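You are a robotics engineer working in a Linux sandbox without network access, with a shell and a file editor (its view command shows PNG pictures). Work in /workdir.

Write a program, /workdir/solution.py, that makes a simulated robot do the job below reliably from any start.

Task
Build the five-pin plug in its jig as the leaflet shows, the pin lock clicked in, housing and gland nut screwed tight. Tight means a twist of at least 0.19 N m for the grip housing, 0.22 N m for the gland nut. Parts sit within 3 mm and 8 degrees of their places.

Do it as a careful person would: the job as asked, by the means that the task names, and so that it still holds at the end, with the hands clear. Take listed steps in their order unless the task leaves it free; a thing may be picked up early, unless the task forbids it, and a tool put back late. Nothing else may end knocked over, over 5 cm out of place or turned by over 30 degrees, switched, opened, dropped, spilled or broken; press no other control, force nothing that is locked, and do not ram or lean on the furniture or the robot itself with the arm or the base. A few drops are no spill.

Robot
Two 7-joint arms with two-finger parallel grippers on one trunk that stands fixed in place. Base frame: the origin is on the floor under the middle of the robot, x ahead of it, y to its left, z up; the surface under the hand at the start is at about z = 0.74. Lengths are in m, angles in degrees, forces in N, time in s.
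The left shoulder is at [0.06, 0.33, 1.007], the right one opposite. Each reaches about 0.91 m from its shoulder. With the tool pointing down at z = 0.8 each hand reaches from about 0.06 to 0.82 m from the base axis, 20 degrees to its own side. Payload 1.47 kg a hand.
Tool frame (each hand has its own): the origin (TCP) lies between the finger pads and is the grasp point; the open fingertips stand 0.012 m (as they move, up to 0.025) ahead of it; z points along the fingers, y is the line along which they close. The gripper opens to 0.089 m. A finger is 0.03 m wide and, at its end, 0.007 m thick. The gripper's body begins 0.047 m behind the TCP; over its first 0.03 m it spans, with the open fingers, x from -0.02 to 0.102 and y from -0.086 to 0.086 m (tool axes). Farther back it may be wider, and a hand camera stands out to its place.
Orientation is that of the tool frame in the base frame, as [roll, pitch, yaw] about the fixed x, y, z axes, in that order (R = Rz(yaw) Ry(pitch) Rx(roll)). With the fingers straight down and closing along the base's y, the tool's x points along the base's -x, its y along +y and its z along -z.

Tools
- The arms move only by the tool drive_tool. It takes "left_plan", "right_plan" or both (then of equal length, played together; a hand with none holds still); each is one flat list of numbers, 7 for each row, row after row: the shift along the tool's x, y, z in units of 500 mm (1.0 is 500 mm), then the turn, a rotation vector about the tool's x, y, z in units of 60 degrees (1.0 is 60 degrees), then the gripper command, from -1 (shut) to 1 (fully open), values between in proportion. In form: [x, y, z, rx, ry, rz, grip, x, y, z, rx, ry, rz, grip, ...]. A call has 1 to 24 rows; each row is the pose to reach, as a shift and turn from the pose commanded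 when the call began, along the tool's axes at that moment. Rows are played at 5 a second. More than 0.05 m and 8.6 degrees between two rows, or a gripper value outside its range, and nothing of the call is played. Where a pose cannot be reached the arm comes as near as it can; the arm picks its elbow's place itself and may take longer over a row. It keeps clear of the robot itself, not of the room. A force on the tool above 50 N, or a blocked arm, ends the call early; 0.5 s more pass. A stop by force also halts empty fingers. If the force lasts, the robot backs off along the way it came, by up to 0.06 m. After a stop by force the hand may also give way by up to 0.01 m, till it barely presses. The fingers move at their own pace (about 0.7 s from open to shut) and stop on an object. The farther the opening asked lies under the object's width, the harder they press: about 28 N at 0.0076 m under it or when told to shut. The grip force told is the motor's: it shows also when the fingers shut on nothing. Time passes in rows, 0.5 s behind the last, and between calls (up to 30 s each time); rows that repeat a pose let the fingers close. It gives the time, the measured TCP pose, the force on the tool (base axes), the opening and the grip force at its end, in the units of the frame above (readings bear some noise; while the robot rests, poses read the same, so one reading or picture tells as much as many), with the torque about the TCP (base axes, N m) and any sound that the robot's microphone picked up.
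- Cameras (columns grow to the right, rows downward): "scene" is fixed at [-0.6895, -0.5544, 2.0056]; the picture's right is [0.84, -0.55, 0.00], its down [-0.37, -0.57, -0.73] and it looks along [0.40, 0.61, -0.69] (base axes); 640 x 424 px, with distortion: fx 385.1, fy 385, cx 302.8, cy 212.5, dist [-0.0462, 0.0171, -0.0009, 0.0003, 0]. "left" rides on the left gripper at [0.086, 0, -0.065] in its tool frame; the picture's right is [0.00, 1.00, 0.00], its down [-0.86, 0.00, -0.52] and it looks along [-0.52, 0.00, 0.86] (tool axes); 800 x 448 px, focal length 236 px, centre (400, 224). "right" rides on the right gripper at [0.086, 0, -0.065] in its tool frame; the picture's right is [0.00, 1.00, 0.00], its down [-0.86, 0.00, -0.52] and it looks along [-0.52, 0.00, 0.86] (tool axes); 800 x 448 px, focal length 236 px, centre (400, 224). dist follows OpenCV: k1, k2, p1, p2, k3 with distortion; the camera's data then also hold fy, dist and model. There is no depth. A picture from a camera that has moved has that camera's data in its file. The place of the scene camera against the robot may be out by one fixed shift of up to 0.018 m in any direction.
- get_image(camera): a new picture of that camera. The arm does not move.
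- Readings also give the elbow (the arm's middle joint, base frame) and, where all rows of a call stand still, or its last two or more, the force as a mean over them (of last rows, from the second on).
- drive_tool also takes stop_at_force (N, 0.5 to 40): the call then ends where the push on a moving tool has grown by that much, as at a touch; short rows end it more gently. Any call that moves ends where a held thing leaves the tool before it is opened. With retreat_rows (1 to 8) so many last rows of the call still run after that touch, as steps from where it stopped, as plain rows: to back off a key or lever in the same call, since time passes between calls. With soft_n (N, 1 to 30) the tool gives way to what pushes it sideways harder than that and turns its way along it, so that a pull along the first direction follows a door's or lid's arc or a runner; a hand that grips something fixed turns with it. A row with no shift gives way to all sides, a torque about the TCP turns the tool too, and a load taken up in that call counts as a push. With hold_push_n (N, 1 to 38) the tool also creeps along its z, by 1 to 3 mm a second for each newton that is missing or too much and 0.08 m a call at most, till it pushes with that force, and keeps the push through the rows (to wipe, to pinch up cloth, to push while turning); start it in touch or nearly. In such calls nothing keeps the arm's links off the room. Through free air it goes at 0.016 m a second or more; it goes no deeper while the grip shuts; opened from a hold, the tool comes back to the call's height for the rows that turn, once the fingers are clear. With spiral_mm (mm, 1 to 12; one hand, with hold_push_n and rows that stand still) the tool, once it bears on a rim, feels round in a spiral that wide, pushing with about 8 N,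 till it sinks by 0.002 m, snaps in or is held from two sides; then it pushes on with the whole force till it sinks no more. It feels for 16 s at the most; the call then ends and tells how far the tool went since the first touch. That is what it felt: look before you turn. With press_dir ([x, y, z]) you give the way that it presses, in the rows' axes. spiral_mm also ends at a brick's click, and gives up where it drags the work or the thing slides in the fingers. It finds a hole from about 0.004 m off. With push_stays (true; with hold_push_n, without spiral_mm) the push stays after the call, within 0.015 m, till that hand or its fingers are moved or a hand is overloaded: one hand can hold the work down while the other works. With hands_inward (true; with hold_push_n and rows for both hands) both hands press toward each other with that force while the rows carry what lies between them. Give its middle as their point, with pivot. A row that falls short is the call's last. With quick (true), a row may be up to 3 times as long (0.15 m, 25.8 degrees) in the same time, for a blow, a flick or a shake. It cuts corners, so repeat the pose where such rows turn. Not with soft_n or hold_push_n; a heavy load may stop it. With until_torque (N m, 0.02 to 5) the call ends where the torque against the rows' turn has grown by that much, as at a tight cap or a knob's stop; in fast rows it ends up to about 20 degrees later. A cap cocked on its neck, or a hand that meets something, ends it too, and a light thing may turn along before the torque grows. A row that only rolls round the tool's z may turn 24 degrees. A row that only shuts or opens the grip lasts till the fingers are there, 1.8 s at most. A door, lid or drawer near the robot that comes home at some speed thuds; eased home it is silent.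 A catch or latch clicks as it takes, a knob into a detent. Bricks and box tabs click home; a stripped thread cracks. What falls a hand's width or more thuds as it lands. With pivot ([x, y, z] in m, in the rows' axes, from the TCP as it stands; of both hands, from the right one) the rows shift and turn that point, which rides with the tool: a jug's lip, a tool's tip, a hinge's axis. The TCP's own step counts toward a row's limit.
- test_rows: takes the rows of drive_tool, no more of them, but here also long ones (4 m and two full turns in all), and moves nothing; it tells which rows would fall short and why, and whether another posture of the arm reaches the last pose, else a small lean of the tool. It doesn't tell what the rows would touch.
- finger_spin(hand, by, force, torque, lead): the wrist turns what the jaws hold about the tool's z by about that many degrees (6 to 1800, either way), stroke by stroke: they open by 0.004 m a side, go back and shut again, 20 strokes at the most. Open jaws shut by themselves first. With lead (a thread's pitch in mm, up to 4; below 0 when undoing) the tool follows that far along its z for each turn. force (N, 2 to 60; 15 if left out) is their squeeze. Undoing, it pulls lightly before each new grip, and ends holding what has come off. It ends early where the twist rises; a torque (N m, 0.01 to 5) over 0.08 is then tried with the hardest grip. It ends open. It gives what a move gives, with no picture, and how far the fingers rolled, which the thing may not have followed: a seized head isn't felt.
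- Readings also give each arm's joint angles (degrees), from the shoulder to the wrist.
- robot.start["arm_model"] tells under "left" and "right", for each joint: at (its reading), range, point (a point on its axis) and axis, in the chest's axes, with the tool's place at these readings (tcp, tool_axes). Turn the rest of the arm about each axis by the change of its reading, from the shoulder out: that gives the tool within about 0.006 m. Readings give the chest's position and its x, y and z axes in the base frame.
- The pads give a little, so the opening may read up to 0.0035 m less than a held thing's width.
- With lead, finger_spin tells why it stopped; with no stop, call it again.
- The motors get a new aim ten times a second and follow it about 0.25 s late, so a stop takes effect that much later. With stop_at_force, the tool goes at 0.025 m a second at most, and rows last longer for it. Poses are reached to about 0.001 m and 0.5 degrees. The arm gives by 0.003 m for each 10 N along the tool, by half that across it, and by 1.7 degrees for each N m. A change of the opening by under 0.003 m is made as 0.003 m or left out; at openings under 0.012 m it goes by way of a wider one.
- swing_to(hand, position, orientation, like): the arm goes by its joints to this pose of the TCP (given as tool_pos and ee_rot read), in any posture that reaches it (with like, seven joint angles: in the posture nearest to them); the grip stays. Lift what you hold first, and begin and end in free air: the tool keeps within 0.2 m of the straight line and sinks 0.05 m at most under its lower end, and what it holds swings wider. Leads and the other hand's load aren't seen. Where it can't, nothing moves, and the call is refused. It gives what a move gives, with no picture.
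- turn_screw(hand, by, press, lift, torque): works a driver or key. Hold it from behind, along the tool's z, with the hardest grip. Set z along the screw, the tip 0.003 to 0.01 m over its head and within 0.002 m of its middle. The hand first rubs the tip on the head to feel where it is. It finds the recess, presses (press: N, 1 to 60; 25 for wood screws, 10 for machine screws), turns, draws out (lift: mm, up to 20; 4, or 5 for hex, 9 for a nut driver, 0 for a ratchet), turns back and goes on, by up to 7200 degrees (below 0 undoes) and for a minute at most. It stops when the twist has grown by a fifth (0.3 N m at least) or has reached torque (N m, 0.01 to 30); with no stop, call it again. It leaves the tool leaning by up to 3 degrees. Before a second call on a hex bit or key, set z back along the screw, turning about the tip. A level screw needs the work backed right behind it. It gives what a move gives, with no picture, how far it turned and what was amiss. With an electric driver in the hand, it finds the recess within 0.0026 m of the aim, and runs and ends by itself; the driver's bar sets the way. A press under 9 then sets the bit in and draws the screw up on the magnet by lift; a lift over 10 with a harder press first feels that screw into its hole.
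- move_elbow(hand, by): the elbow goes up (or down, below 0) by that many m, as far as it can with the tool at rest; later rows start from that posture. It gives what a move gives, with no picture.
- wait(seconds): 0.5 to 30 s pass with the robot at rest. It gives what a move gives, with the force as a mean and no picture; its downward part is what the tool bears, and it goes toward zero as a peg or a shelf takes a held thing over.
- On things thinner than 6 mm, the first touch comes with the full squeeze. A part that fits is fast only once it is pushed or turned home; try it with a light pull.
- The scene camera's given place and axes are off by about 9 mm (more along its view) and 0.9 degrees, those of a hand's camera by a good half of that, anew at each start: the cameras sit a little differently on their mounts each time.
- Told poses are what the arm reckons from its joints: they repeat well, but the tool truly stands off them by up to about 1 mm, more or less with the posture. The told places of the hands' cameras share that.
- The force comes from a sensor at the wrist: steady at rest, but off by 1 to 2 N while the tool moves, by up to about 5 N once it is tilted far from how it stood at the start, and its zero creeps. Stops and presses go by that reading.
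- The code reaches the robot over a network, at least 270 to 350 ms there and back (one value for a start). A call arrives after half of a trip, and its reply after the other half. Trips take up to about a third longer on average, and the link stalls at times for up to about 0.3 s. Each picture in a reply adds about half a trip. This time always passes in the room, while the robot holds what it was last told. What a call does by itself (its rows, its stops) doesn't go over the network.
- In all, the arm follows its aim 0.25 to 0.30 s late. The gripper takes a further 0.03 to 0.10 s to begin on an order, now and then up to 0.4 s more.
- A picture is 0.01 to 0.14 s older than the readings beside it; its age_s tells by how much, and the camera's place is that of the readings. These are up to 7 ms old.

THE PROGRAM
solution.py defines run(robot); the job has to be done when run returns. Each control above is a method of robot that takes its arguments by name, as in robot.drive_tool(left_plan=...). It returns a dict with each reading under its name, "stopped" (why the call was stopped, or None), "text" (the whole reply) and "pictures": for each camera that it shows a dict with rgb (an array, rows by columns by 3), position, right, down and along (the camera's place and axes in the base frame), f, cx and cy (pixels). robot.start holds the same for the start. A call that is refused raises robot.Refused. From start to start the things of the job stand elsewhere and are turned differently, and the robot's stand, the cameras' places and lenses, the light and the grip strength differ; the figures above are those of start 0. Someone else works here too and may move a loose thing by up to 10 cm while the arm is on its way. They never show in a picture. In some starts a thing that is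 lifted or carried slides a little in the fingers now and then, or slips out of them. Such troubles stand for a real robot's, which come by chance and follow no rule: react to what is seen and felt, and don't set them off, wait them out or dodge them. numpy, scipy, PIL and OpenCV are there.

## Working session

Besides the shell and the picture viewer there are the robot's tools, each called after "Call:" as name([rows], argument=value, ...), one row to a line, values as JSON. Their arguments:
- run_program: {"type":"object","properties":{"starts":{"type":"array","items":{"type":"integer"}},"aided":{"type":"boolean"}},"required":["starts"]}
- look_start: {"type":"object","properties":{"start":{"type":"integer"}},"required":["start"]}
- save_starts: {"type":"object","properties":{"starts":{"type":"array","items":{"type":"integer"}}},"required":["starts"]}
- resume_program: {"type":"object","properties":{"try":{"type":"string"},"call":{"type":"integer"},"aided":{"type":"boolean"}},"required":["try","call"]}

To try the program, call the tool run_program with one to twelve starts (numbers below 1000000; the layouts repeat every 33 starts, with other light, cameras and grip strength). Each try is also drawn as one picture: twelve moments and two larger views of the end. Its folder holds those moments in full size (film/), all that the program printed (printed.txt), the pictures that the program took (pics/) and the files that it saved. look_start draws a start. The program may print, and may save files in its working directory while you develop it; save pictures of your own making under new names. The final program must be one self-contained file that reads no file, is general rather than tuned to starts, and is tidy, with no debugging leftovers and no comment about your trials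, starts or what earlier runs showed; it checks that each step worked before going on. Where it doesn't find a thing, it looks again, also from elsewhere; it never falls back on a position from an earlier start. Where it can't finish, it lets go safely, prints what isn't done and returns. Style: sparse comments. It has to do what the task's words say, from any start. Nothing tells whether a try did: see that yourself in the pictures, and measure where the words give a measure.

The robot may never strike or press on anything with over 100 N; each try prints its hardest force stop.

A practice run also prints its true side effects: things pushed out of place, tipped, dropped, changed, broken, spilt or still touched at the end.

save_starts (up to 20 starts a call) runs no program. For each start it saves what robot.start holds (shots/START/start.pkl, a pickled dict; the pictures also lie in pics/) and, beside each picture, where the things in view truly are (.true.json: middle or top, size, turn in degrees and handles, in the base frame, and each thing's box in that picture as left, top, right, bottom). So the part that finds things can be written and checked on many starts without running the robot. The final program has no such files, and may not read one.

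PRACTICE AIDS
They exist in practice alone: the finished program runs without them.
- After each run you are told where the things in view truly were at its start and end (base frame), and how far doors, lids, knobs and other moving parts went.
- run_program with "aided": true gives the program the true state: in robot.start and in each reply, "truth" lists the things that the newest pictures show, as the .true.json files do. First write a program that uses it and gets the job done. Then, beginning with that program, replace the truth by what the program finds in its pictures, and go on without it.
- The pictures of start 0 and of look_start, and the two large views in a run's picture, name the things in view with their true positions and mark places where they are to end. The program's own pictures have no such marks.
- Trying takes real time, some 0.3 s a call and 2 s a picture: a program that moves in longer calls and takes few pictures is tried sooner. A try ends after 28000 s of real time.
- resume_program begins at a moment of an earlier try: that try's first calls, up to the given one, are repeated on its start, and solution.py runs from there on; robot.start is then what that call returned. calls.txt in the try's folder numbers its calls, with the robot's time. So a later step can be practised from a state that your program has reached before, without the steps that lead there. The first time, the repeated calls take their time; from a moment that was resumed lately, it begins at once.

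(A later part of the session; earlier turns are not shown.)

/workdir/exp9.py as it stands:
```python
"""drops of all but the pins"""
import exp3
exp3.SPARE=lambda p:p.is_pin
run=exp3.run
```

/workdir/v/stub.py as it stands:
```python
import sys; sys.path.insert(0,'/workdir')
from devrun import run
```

View /workdir/v/m.png

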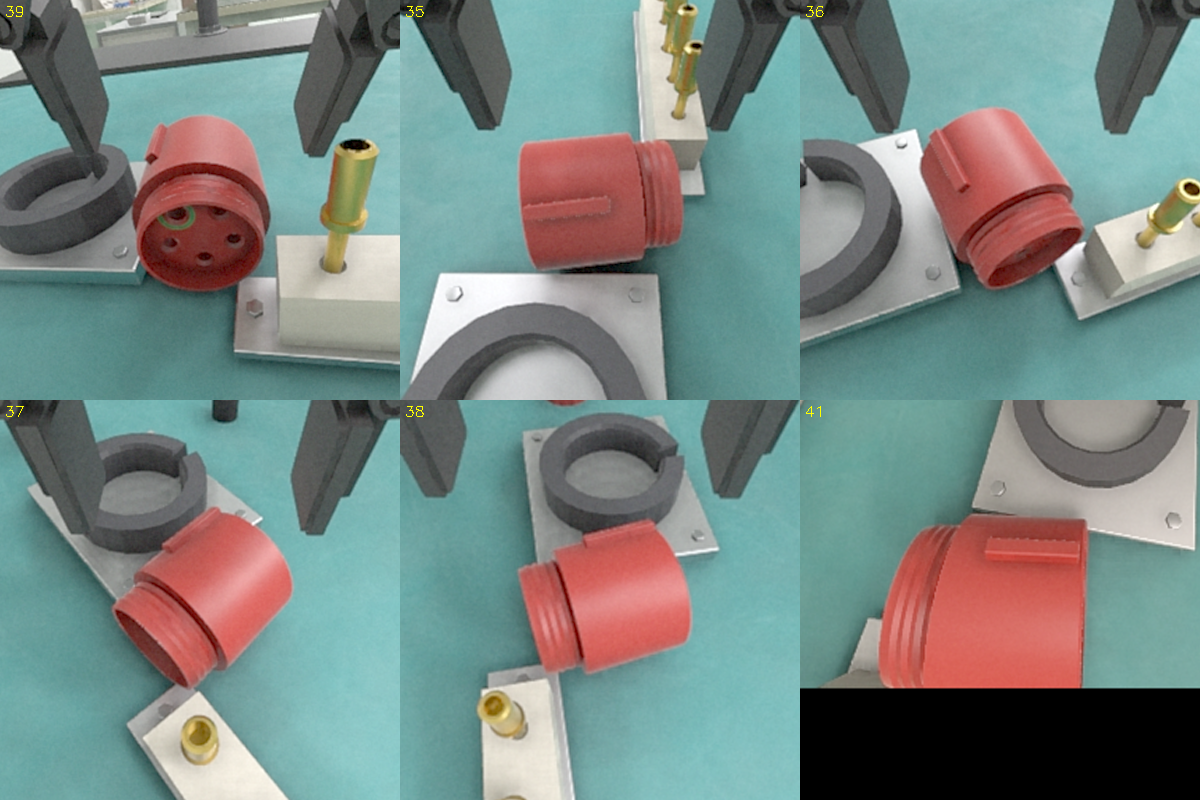

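```bash
cd /workdir && wc -l src/*.py && cat mk.sh && cat solution.py | head -20 && ls runs | tail -20
```

```text
  147 src/a_geometry.py
  126 src/b_shapes.py
  314 src/c_vision.py
  263 src/d_arm.py
  166 src/e_plan.py
  619 src/f_job.py
 1635 total
#!/bin/bash
# mk.sh dev|final
cd /workdir
if [ "$1" = dev ]; then cp v/stub.py solution.py; else cat src/[a-z]_*.py > solution.py; fi
import sys; sys.path.insert(0,'/workdir')
from exp9 import run
039_start106
039_start107
040_start107
041_start107
042_start107
042_start110
042_start111
042_start112
043_start107
044_start111
045_start110
046_start111
047_start113
047_start114
047_start115
047_start116
048_start117
048_start118
048_start119
048_start120
```

```bash
cd /workdir && cat src/f_job.py
```

```text
# ---------------------------------------------------------------- the job

SEAT = TABLE + 12
JIG_TOP = TABLE + 34
PIN_TOPS = SEAT + 82
NECK = SEAT + 155
TWIST = 0.35
SURVEY = ((440, 360), (620, 360), (620, 100), (440, 100))
WIDER_SURVEY = ((340, 200), (500, 560), (690, 480), (700, 230), (520, -40))
JIG_VIEWS = ((-30, 20, 110), (-105, 0, 90), (-180, -20, 110), (-180, 0, 150), (-255, 0, 90), (-330, 0, 100))


class Part:
    """A part and its seat: a spot on a base part or the jig, and the height of its foot above all, on the rim and home.

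    step: the spacing of tries; key: its turn against the base, if that matters; hidden: up to where it is covered;
    slack: how far above home it counts as in.
    """

    def __init__(self, shape, base, spot, clear, entry, home, step, key=None, hidden=0, slack=5):
        self.shape, self.base, self.spot, self.step, self.key, self.hidden = shape, base, spot, step, key, hidden
        self.name, self.is_pin = shape.name, shape in (PIN, EARTH)
        self.clear, self.entry, self.home, self.slack = clear, entry, home, slack
        self.lowest = max(home, PIN_TOPS + 3 - shape.low) if self.is_pin else home

    def seated(self, base):
        return frame(turn(z=bearing(base[:3, 0]) + (self.key or 0)), np.r_[apply(base, self.spot)[:2], self.home])

    def goal(self, base, z):
        pose = self.seated(base)
        key = None if self.key is None else bearing(pose[:3, 0])
        return Goal(np.r_[pose[:2, 3], z], key, lift=self.clear + 8 - z, pitch_limit=62)


FRONT_SHELL = Part(SHELL, None, 12 * UP, JIG_TOP, JIG_TOP, SEAT, 1.4, key=180, hidden=JIG_TOP + 2)
PINS = [Part(shape, FRONT_SHELL, hole + 58 * UP, PIN_TOPS, SEAT + 58, PIN_TOPS - shape.height, 1.8, hidden=SEAT + 69)
        for shape, hole in zip((EARTH, PIN, PIN, PIN, PIN), PIN_CIRCLE)]
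PIN_LOCK = Part(LOCK, FRONT_SHELL, 60 * UP, PIN_TOPS, PIN_TOPS, SEAT + 62, 0.9, key=0, hidden=SEAT + 66, slack=4)
GRIP_HOUSING = Part(HOUSING, FRONT_SHELL, 60 * UP, SEAT + 101, SEAT + 68, SEAT + 58, 1.4)
CORD_SEAL = Part(SEAL, GRIP_HOUSING, 105 * UP, NECK, NECK, NECK - 10, 1.1, hidden=NECK + 1)
CLAMP_RING = Part(RING, GRIP_HOUSING, 105 * UP, NECK + 11, NECK + 11, NECK, 0.9)
GLAND_NUT = Part(NUT, GRIP_HOUSING, 105 * UP, NECK + 14, NECK + 14, NECK - 4, 1.2, slack=10)
LOOSE = (FRONT_SHELL, PIN_LOCK, GRIP_HOUSING, CORD_SEAL, CLAMP_RING, GLAND_NUT)


class Job:
    def __init__(self, robot):
        self.link = Link(robot)
        self.arms = [Arm(self.link, side) for side in ('left', 'right')]
        self.bench = self.map = None
        self.placed, self.slots, self.set_down, self.misses = {}, {}, set(), []

    def use(self, arm):
        for other in self.arms:
            if other is not arm:
                other.park(self.bench)
        return arm

    def nearest(self, point):
        return min(self.arms, key=lambda arm: np.hypot(*(point - arm.shoulder)[:2]) + arm.sign)

    @property
    def main(self):
        return self.nearest(self.bench.jig[:3, 3])

    # ---- finding things

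    def survey(self, stops=SURVEY):
        views = []
        for arm in sorted(self.arms, key=lambda arm: arm.parked):
            self.use(arm).parked = False
            arm.grip(88.7)
            for x, y in stops:
                way = arm.unwound(ways_at((x, y * arm.sign, 1030), 180, -25))
                if self.bench is None:
                    arm.go(way, 5.0)
                else:
                    arm.travel(way, self.bench, 5.0)
                views.append(arm.look())
            if self.bench is None:
                arm.go(arm.unwound(ways_at((440, 400 * arm.sign, 1050), 180)), 5.0)
        return views

    def chart(self, views):
        self.map = BenchMap(views)
        (jig, a), (rack, b), (leaflet, c) = (self.map.footprint(110, 130), self.map.footprint(38, 196),
                                             self.map.footprint(50, 420, open_back=True))
        if min(a, b, c) < 0.5:
            raise Trouble('the jig, the pin rack or the leaflet was not found')
        self.bench = Bench(jig, rack, leaflet @ frame(origin=(-27, 0, 0)))
        self.bench.things.update({pin: rack @ frame(origin=(0, 30 * slot - 60, 6)) for slot, pin in enumerate(PINS)})

    def calibrate(self, arm, far_views):
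        """Solves for the camera's true mount and the jig's place, as this arm reckons it."""
        self.use(arm)
        jig, sights = self.bench.jig, []
        azimuth = bearing(jig[:3, 3] - arm.shoulder)
        for roll, pitch, distance in JIG_VIEWS:
            way = viewpoint(arm, self.bench, jig[:3, 3] + 34 * UP, [azimuth + roll], pitch=pitch, distance=distance)
            arm.travel(way, self.bench, 5.0)
            view = arm.look()
            starts = [jig] + [frame(jig[:3, :3], pose[:3, 3]) for _, pose in locate([view], JIG, jig[:3, 3])[:2]]
            fits = [fit([view], JIG, start, AFLOAT, (8, 6, 4, 3, 2)) for start in starts]
            sights.append((view, *max(fits, key=second)))
        for _ in range(2):
            views, good = [sight[0] for sight in sights], [(view, seen) for view, seen, share in sights if share > 0.5]
            if len(good) < 4:
                raise Trouble(f'the {arm.side} camera could not be calibrated on the jig')
            arm.mount, arm.jig = solve_mount(arm.told_mount, good, jig)
            for view in views + far_views:
                view.renew()
            sights = [(view, *fit([view], JIG, arm.jig, AFLOAT)) for view in views[:6] + far_views]

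    def get_ready(self):
        self.bench = None
        for arm in sorted(self.arms, key=lambda arm: -arm.sign * arm.pose[1, 3]):
            arm.park()
        views = self.survey()
        self.chart(views)
        for arm in self.arms[::-1]:
            self.calibrate(arm, [view for view in views if view.arm is arm])
        self.chart(views)
        self.bench.jig = frame(self.main.jig[:3, :3], np.mean([arm.jig[:3, 3] for arm in self.arms], axis=0))
        for part in LOOSE:
            self.note(views, part)

    def look_round(self, arm, point, yaws=(-70, 70), skip=None):
        self.use(arm).grip(70)
        views = []
        for yaw in bearing(point - arm.shoulder) + 180 + np.array(yaws):
            arm.travel(viewpoint(arm, self.bench, point, [yaw], skip, distance=75), self.bench, 5.0)
            views.append(arm.look())
        return views

    def sort_pins(self):
        """Finds each pin in the rack and tells the earth pin by its green band."""
        rack = self.bench.rack[:3, 3]
        views = self.look_round(self.nearest(rack), rack + 75 * UP, (-150, -60))
        shift = frame(origin=onto_brass(views, [self.bench.things[pin] for pin in PINS], 14)[0])
        found = []
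        for pin in PINS:
            pose = shift @ self.bench.things[pin]
            step, cover = onto_brass(views, [pose], 4)
            pose[:3, 3] += step
            found.append((np.mean([view.banded(pose) for view in views]), cover, pose))
        earth = max(found, key=first)
        if min(map(second, found)) < 0.75 or earth[0] < 0.15:
            raise Trouble('the five pins were not made out in the rack')
        self.slots = dict(zip(PINS, [row[2] for row in sorted(found, key=lambda row: row is not earth)]))
        self.bench.rack = shift @ self.bench.rack
        self.bench.things.update(self.slots)

    def candidates(self, views, part, near=None):
        """Likely poses of a loose part, leaving out the places of other things."""
        return [(score, pose) for score, pose in locate(views, part.shape, near)
                if score > 0.45 and self.bench.gaps(apply(pose, part.shape.middle[None]), part)[0] > 0]

    def note(self, views, part):
        """Notes the likeliest place of a loose part; true if there is one."""
        def merit(row):
            score, pose = row
            misses = sum(other is part and np.linalg.norm(place - pose[:3, 3]) < 20 for other, place in self.misses)
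            return score + 0.06 * (abs(tilt_of(pose) - part.shape.rests[0]) < 1) - 0.15 * misses

        found = self.candidates(views, part)
        if found:
            self.bench.things[part] = max(found, key=merit)[1]
        return bool(found)

    def search(self, part):
        """Looks for a part on the plug, in the rack and all over the bench."""
        if self.on_plug(part) or (part.is_pin and self.on_rack(part)):
            return
        views = []
        for stops in (SURVEY, WIDER_SURVEY):
            views += self.survey(stops)
            self.map = BenchMap(views)
            for other in LOOSE:
                if other is not part and other not in self.placed:
                    self.note(views, other)
            if self.note(views, part):
                break
        else:
            raise Trouble(f'the {part.name} was not found')
        skin = apply(self.bench.things[part], part.shape.skin)
        if self.bench.gaps(skin, part).min() < 3:
            middle = skin.mean(0)
            views = self.look_round(self.nearest(middle), middle, (-70, 0, 70), part)
            self.bench.things[part] = self.leaning(views, part, middle + 8 * UP, (40, 40, 12))

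    def leaning(self, views, part, centre, span, floor=0):
        """The pose of a part that leans on something, with its middle within span of the centre."""
        for view, pin in itertools.product(views, PINS if part.is_pin else ()):
            if pin is not part and pin in self.bench.things:
                view.hide(pin.shape, self.bench.things[pin])
        return tumbled(views, part.shape, centre - span, centre + span, floor)

    def on_plug(self, part, least=0.5):
        """Looks at a seat and notes its part as placed or as caught on the rim; false if it is not there."""
        shape, arm, things = part.shape, self.main, self.bench.things
        home = part.seated(self.base_of(arm, part))
        lifts = np.arange(0, 1 if part.is_pin else part.entry - part.home + 3, 4)
        top, things[part] = apply(home, UP * (shape.height - 5)), frame(origin=UP * lifts[-1]) @ home
        views = self.look_round(arm, top, skip=part)

        def judged(start, spread, reaches=(6, 4, 3, 2, 1.5), bonus=0.0):
            pose, share = fit(views, shape, start, spread, reaches, floor=part.hidden)
            coloured = min(view.coloured(shape, pose, part.hidden) for view in views)
            sunk = apply(home, shape.middle)[2] - apply(pose, shape.middle)[2]
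            return (share + bonus) * (share > least and coloured > 0.7 and sunk < 8), pose

        results = [judged(home, (1, 1, 1, 0.5, 0.5, 3), (3, 2, 1.5), 0.1)]
        results += [judged(frame(origin=UP * lift) @ home, (3, 3, 3, 4, 4, 5)) for lift in lifts]
        if max(map(first, results)) < 0.62:
            views += self.look_round(arm, top, (0,), part)
            centre = np.r_[home[:2, 3], part.entry + max(shape.radius, 20)]
            start = self.leaning(views, part, centre, (55, 55, 30), part.hidden)
            results.append(judged(start, (2, 2, 2, 4, 4, 4), (2, 1.5), -0.05))
        score, things[part] = max(results, key=first)
        off = np.linalg.norm((things[part] - home)[:3, 3] * [0.5, 0.5, 1])
        if not score:
            del things[part]
        elif off < part.slack and (part.is_pin or tilt_of(things[part]) < 5):
            self.settle(part, things[part], arm)
        return score > 0

    def on_rack(self, part):
        """Looks for a pin in its slot or caught on the rack; false if it is not there."""
        pose = self.slots[part]
        top = apply(pose, 70 * UP)
        views = self.look_round(self.nearest(top), top, (-150, -60))
        if onto_brass(views, [pose], 3)[1] < 0.9:
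            views += self.look_round(self.nearest(top), top, (20,))
            pose = self.leaning(views, part, top - 20 * UP, (35, 70, 30), TABLE + 37)
            share = fit(views, part.shape, pose, FIXED, (1.5,), floor=TABLE + 37)[1]
            if share < 0.45 or min(view.coloured(part.shape, pose, TABLE + 37) for view in views) < 0.55:
                return False
        self.bench.things[part] = pose
        return True

    def racked(self, part):
        return part.is_pin and tilt_of(self.bench.things[part]) < 40

    def inspect(self, view, part):
        """Finds a loose part anew in a close view, or forgets its place; true if it is where it was thought to be."""
        shape, believed = part.shape, self.bench.things[part]
        if self.racked(part):
            found, pose = onto_brass([view], [believed], 3)[1] > 0.7, believed
        else:
            results = []
            for start in [believed] + [pose for _, pose in self.candidates([view], part, believed[:3, 3])[:5]]:
                pose, share = fit([view], shape, start)
                if shape.holes and tilt_of(pose) < 20:
                    pose, green = key_turned([view], pose, shape.holes[0][1])
                    pose, share = fit([view], shape, pose)
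                    share *= min(1, green / 0.15)
                alike = pose[:3, 2] @ believed[:3, 2] > 0.98
                results.append((share + (view.overlap(shape, pose) or 0) + 0.05 * alike, pose))
            score, pose = max(results, key=first)
            found = score > 1.05
        self.bench.things[part] = pose
        if not found:
            del self.bench.things[part]
            self.misses.append((part, believed[:3, 3]))
        return found and np.linalg.norm(pose[:3, 3] - believed[:3, 3]) < 15 and pose[:3, 2] @ believed[:3, 2] > 0.94

    # ---- taking and putting down

    def free_spots(self, near):
        """Bare places on the bench that the arms reach with ease, the handiest first."""
        spots = self.map.grid[::5, ::5].reshape(-1, 3)
        room = cv2.distanceTransform(np.uint8(self.map.bare > 0.9), cv2.DIST_L2, 5)[::5, ::5].ravel() * self.map.CELL
        for part, pose in self.bench.things.items():
            room = np.minimum(room, part.shape.distance(unapply(pose, spots)))
        ways = ways_at(spots + 50 * UP, -180)
        cost = np.hypot(*(spots - near)[:, :2].T) + 8 * np.maximum(95 - room, 0) + 3 * np.maximum(430 - spots[:, 0], 0)
        cost += sum(3 * np.maximum(arm.posture(ways)[0] - 540, 0) for arm in (self.main, self.nearest(near)))
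        chosen = []
        for spot in spots[np.argsort(cost + 1e4 * (room < 50))[:300]]:
            if all(np.linalg.norm(spot - other) > 70 for other in chosen):
                chosen.append(spot)
        return chosen[:3]

    def resting_goals(self, part, near, tilts):
        """Goals on the bench, each with the pose it leads to; fingertips may reach past a pin and land first."""
        spots = self.free_spots(near)
        for tilt, spot, swing in itertools.product(tilts, spots, (70, -70, 110, -110, 0)):
            toward = bearing(self.nearest(spot).shoulder - spot) + swing
            if tilt % 180 or not swing:
                pose = part.shape.resting(spot, tilt, toward)
                yield Goal(pose[:3, 3] + 11 * UP * part.is_pin, toward if tilt % 180 else None, tilt), pose
< truncated lines 294-312 >
....tilt < 45 else self.cost_of_raising(part, rest)
                best = min(best, (after, (grasp, goal)), key=first)
                if after < 25:
                    break
        return best[1]

    def cost_of_raising(self, part, pose):
        if part.is_pin:
            return 0 if self.direct_grasp(part, pose, self.arms) else np.inf
        grasp = choose_grasp(self.arms, self.bench, part, pose, Goal(np.r_[apply(pose, part.shape.middle)[:2], TABLE]))
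        return grasp.cost if grasp else np.inf

    def pick(self, part, grasp, aside):
        """Takes a part; gives the arm and where to put it down, or None if the part is not where it was."""
        shape, things, racked = part.shape, self.bench.things, self.racked(part)
        arm, point = self.use(grasp.arm), apply(things[part], grasp.taken)
        arm.grip(max(grasp.opening, 60))
        sideways = grasp.way[3] + np.array([-70, 70])
        arm.travel(viewpoint(arm, self.bench, point, sideways, part, distance=100), self.bench, 5.0)
        views = [arm.look()]
        choice = self.inspect(views[0], part) and self.plan(part, [arm], aside)
        if not choice:
            return None
        seen = things[part]
        grasp, goal = choice
        arm.grip(grasp.opening)
        arm.travel(raised(grasp.way, HOVER), self.bench)
        views.append(arm.look())
        pose = frame(origin=onto_brass(views, [seen], 4)[0]) @ seen if racked else seen
        pose, _ = fit(views, shape, pose, (3, 3, 1, 0.7, 0.7, 3), (3, 2, 1.5), floor=TABLE + 40 * racked)
        if not racked and fit(views[1:], shape, pose, FIXED, (1.5,))[1] < 0.25:
            return None
        way = grasp.way.copy()
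        way[:3] += apply(pose, grasp.taken) - apply(seen, grasp.taken)
        way[3] += wrap(bearing(pose[:3, 2]) - bearing(seen[:3, 2])) if 30 < tilt_of(pose) < 150 else 0
        arm.go(raised(way, HOVER), 0.8)
        if arm.feel(way, 6, 5) and arm.way[2] > way[2] + 3:
            raise Trouble(f'the fingers met something above the {part.name}')
        arm.grip(grasp.width - 10)
        if not arm.holds() or not -5.5 < arm.opening - grasp.width < 5:
            raise Trouble(f'the {part.name} was not gripped')
        held = np.linalg.inv(arm.pose) @ pose
        held[1, 3] -= apply(held, grasp.taken)[1]
        del things[part]
        arm.load = part, held
        arm.go(raised(way, HOVER if racked else 30), step=10)
        return arm, goal

    def in_hand(self, arm, view):
        """Follows the held part as it slides down, swivels or rolls between the pads."""
        part, held = arm.load
        pose, axes = view.tool @ held, tool_axes(arm.way[3])
        pads = apply(view.tool, UP * (fingertip(arm.opening) - 7))
        kept, share = fit([view], part.shape, pose, (0.3, 0.4, 0.5, 0.3, 0.4, 0.3), (1.5, 1.5), axes, pivot=pads)
        results = [(share + 0.12, kept)]
        keyed = part.key is not None and tilt_of(pose) < 20
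        spread = 0.3, 0.4, 4, 0.3, 0.4 if part.is_pin else 4, 4 if keyed else 0.3
        changes = [(drop, 0, 0) for drop in range(-4, 17, 4)]
        changes += [] if part.is_pin else [(0, 8, 0), (0, -8, 0)]
        changes += [(0, 0, 5), (0, 0, -5)] if keyed else []
        for drop, swivel, twist in changes:
            spin = turn(*axes @ [0, swivel, twist])
            start = frame(spin, pads - spin @ pads - drop * UP) @ pose
            slid, met = fit([view], part.shape, start, spread, (5, 3, 2, 1.5), axes, pivot=pads)
            rise = slid[2, 3] - pose[2, 3]
            # Glints on a pin mimic small shifts, and things seldom slide upward.
            results.append((met + 0.12, kept) if part.is_pin and abs(rise) < 3 else (met - 0.12 * (rise > 2), slid))
        arm.load = part, np.linalg.inv(view.tool) @ max(results, key=first)[1]

    def put_down(self, arm, goals):
        part, shape = arm.load[0], arm.load[0].shape
        for goal in goals:
            way, cost = choose_place(arm, self.bench, part, arm.load[1], arm.opening, goal)
            if np.isfinite(cost):
                break
        else:
            raise Trouble(f'no room to put the {part.name} down')
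        arm.travel(raised(way, 25), self.bench)
        self.in_hand(arm, arm.look())
        way = goal.way_near(arm.load[1], way)
        arm.go(raised(way, 15))
        arm.feel(raised(way, -8 - 11 * part.is_pin), 3)
        pose, tilt = arm.pose @ arm.load[1], min(shape.rests, key=lambda tilt: abs(tilt - goal.tilt))
        arm.release(arm.opening + 12)
        toward = bearing(pose[:3, 2] if tilt % 180 else pose[:3, 0])
        self.bench.things[part] = shape.resting(apply(pose, shape.middle), tilt, toward)
        self.set_down.add(part)
        arm.withdraw(45)

    # ---- putting in

    def settle(self, part, pose, arm):
        self.placed[part] = np.linalg.inv(arm.jig) @ pose
        self.bench.things[part] = self.bench.jig @ self.placed[part]

    def base_of(self, arm, part):
        return arm.jig if part.base is None else arm.jig @ self.placed[part.base]

    def line_up(self, arm, part, way):
        """Looks at the held part and its seat together; gives the way that brings the part home."""
        view = arm.look()
        self.in_hand(arm, view)
        view.hide(part.shape, view.tool @ arm.load[1])
        base = self.base_of(arm, part)
        shape, floor = (JIG, 0) if part.base is None else (part.base.shape, JIG_TOP + 2)
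        seen, share = fit([view], shape, base, (0.7, 0.7, 0.3, 0.1, 0.1, 0.1), (2, 1.5), floor=floor)
        return part.goal(seen if share > 0.35 else base, part.home).way_near(arm.load[1], way)

    def insert(self, arm, part):
        """Lowers a part into its seat, trying around it while it stands on the rim, and lets go."""
        goal = part.goal(self.base_of(arm, part), part.lowest)
        way, cost = choose_place(arm, self.bench, part, arm.load[1], arm.opening, goal)
        if not np.isfinite(cost):
            raise Trouble(f'the {part.name} cannot be put in with this grasp')
        arm.travel(raised(way, part.clear + 12 - part.lowest), self.bench)
        over, clear = part.entry + 3 - part.home, part.clear - part.home
        for offsets in search_pattern(part.step):
            aim = self.line_up(arm, part, way)
            if not arm.reaches(raised(aim, clear + 5)):
                raise Trouble(f'the {part.name} cannot be put in with this grasp')
            arm.go(raised(aim, clear + 5), 1.0)
            if part.clear == part.entry or not arm.feel(raised(aim, over + 1), 4, 5):
                for x, y, twist in offsets:
                    way = aim + ways_at(turn(z=aim[3]) @ [x, y, 0], 0 if part.key is None else twist)
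                    if self.sink(arm, part, way, over):
                        arm.release(arm.opening + 10)
                        return arm.withdraw(40)
                    arm.go(raised(way, over), step=10)
            arm.rise(aim[2] + clear + 12 - arm.way[2])
        raise Trouble(f'the {part.name} does not go in')

    def sink(self, arm, part, way, over):
        """One try to get down to a way from over it; true if the part went in."""
        depth, done = -3, part.slack
        if part.is_pin:
            hand = hand_points(arm.opening) @ axes_of(way).T
            fingertips = way[2] + hand[np.hypot(*hand[:, :2].T) < 50, 2].min()
            depth, done = max(0, PIN_TOPS + 2.5 - fingertips), over - 14
        arm.go(raised(way, over), 0.8)
        arm.feel(raised(way, depth), 4, 2.5)
        if part is PIN_LOCK and arm.way[2] - way[2] > over - 6:
            arm.wiggle(way)
        if done < arm.way[2] - way[2] < (over if part is CLAMP_RING else over - 6):
            arm.feel(raised(way, depth), 10 if part is CLAMP_RING else 7, 2.5)
        return arm.way[2] - way[2] < done

    def move(self, part, aside=False):
        """Takes a part into the plug or to a handier place; false if no hand can get at it."""
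        choice = self.plan(part, self.arms, aside)
        if choice:
            arm, goal = self.pick(part, choice[0], aside) or (None, None)
            if goal:
                self.put_down(arm, [goal])
            elif arm:
                self.insert(arm, part)
                self.on_plug(part, least=0.33)
        return bool(choice)

    def make_room(self, part):
        """Frees a hemmed-in part by taking a neighbour away, or else by pushing it into the open."""
        things = self.bench.things
        middle = apply(things[part], part.shape.middle)
        if not self.inspect(self.look_round(self.nearest(middle), middle, (0,), part)[0], part) or self.move(part):
            return
        gaps = {other: other.shape.distance(unapply(things[other], middle)) for other in LOOSE
                if other in things and other is not part and other not in self.placed}
        near = {other: things.pop(other) for other in sorted(gaps, key=gaps.get) if gaps[other] < 110}
        to_blame = near and self.plan(part, self.arms, False)
        things.update(near)
        if to_blame and any(self.move(other, aside=True) for other in near):
            return
        on_table = apply(things[part], part.shape.skin)[:, 2].min() < TABLE + 4
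        push = on_table and choose_push(self.arms, self.bench, part)
        if not push:
            raise Trouble(f'the {part.name} cannot be reached')
        arm, start, end = push
        self.use(arm).grip(0)
        arm.travel(raised(start, HOVER), self.bench, 0.8)
        del things[part]
        if arm.feel(start, 4, 5) and arm.way[2] > start[2] + 2:
            raise Trouble(f'the fingers met something beside the {part.name}')
        arm.feel(end, 8, 4)
        arm.line(arm.way + 0.15 * (start - end))
        arm.rise(part.shape.height + 10)

    def put_in(self, part):
        try:
            for _ in range(10):
                if part not in self.bench.things:
                    self.search(part)
                if part in self.placed:
                    return
                if part is CORD_SEAL and self.seal_is_wedged():
                    self.press_seal()
                elif not self.move(part):
                    self.make_room(part)
            raise Trouble(f'the {part.name} could not be put in')
        except Exception:
            self.bench.things.pop(part, None)
            raise

    # ---- clicking and screwing

    def over_plug(self, part, z, opening, lift):
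        """Brings the nearer hand over a part of the plug, as upright as its reach allows; gives the way down at z."""
        arm = self.use(self.main)
        arm.grip(opening)
        axis = (arm.jig @ self.placed[part])[:2, 3]
        yaw = bearing(np.r_[axis, 0] - arm.shoulder) + 180

        def upright(height):
            ways = arm.unwound(ways_at((*axis, height), yaw, -np.arange(0, 15, 0.5)))
            return ways[np.argmax(arm.strain(ways) <= 1)]

        arm.travel(upright(z + lift), self.bench, 0.8)
        return arm, upright(z)

    def seal_is_wedged(self):
        pose = self.bench.things[CORD_SEAL]
        return abs(pose[2, 2]) > 0.8 and NECK - 15 < apply(pose, SEAL.skin)[:, 2].min() < NECK - 2

    def press_seal(self):
        """Presses it home with shut fingers, as pulling it out would lift the plug."""
        arm, way = self.over_plug(GRIP_HOUSING, CORD_SEAL.home + SEAL.height + fingertip(0), 0, 28)
        del self.bench.things[CORD_SEAL]
        arm.feel(way, 10)
        arm.rise(28)

    def click_lock(self):
        """Presses on the lock's stem with shut fingers till it is heard to snap in."""
        arm, way = self.over_plug(FRONT_SHELL, PIN_LOCK.home + LOCK.height + fingertip(0) - 8, 0, 28)
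        if not arm.feel(way, 3):
            raise Trouble('the stem of the pin lock was not felt')
        for force in (14, 20, 25, 30):
            if not self.link.snapped:
                arm.stay(6, hold_push_n=force)
        arm.rise(28)
        if not self.link.snapped:
            raise Trouble('the pin lock did not click')

    def tighten(self, part, grip, lead, foot):
        """Screws a part down, taken at the height grip, till it holds the twist; foot is where it has to end."""
        shape = part.shape
        width = 2 * shape.radius_at(np.mean(shape.zone))
        arm, way = self.over_plug(part, part.home + grip + fingertip(width), width + 18, shape.height - grip + 12)
        if arm.feel(way, 6, 5):
            raise Trouble(f'the fingers met something beside the {part.name}')
        tight = any(arm.spin(720, lead, TWIST) for _ in range(3))
        arm.withdraw(10)
        pose = arm.jig @ self.placed[part]
        pose[2, 3] = foot
        views = self.look_round(arm, apply(pose, UP * (shape.height - 10)), skip=part)
        pose, share = fit(views, shape, pose, (2, 2, 3, 0.3, 0.3, 0.1))
        if not tight or share < 0.3 or abs(pose[2, 3] - foot) > 2.5:
            raise Trouble(f'the {part.name} is not screwed down tight')
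        self.settle(part, pose, arm)

    # ---- the leaflet's steps

    def steps(self):
        def putting_in(*parts):
            return [(f'putting in the {part.name}', partial(self.put_in, part)) for part in parts]

        return [('finding the things', self.get_ready), ('finding the pins', self.sort_pins),
                *putting_in(FRONT_SHELL, *PINS, PIN_LOCK), ('clicking the pin lock in', self.click_lock),
                *putting_in(GRIP_HOUSING),
                ('tightening the grip housing', partial(self.tighten, GRIP_HOUSING, 52, 4, NECK - HOUSING.height)),
                *putting_in(CORD_SEAL, CLAMP_RING, GLAND_NUT),
                ('tightening the gland nut', partial(self.tighten, GLAND_NUT, 6, 3, NECK - 14))]

    def recover(self):
        """Lifts the hands clear after a mishap and puts down what they still hold."""
        for arm in self.arms:
            if arm.load is None and arm.holds():
                arm.release(arm.opening + 10)
            if not arm.parked:
                arm.rise(max(40, TABLE + 140 - arm.way[2]))
            if arm.load:
                part, present = arm.load[0], tilt_of(arm.pose @ arm.load[1])
                tilts = sorted(part.shape.rests + part.shape.leans, key=lambda tilt: abs(tilt - present))
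                self.put_down(arm, map(first, self.resting_goals(part, arm.way[:3], tilts)))

    def attempt(self, name, step):
        for failures in range(8):
            try:
                if failures:
                    self.recover()
                step()
                return True
            except Exception as trouble:
                print(f'While {name}: {trouble}')
        return False

    def run(self):
        steps = self.steps()
        while steps and self.attempt(*steps[0]):
            steps.pop(0)
        if steps:
            print('Not done:', ', '.join(dict.fromkeys(map(first, steps))))
            with suppress(Exception):
                self.recover()
        for arm in self.arms:
            with suppress(Exception):
                arm.park(self.bench)


def run(robot):
    Job(robot).run()
```

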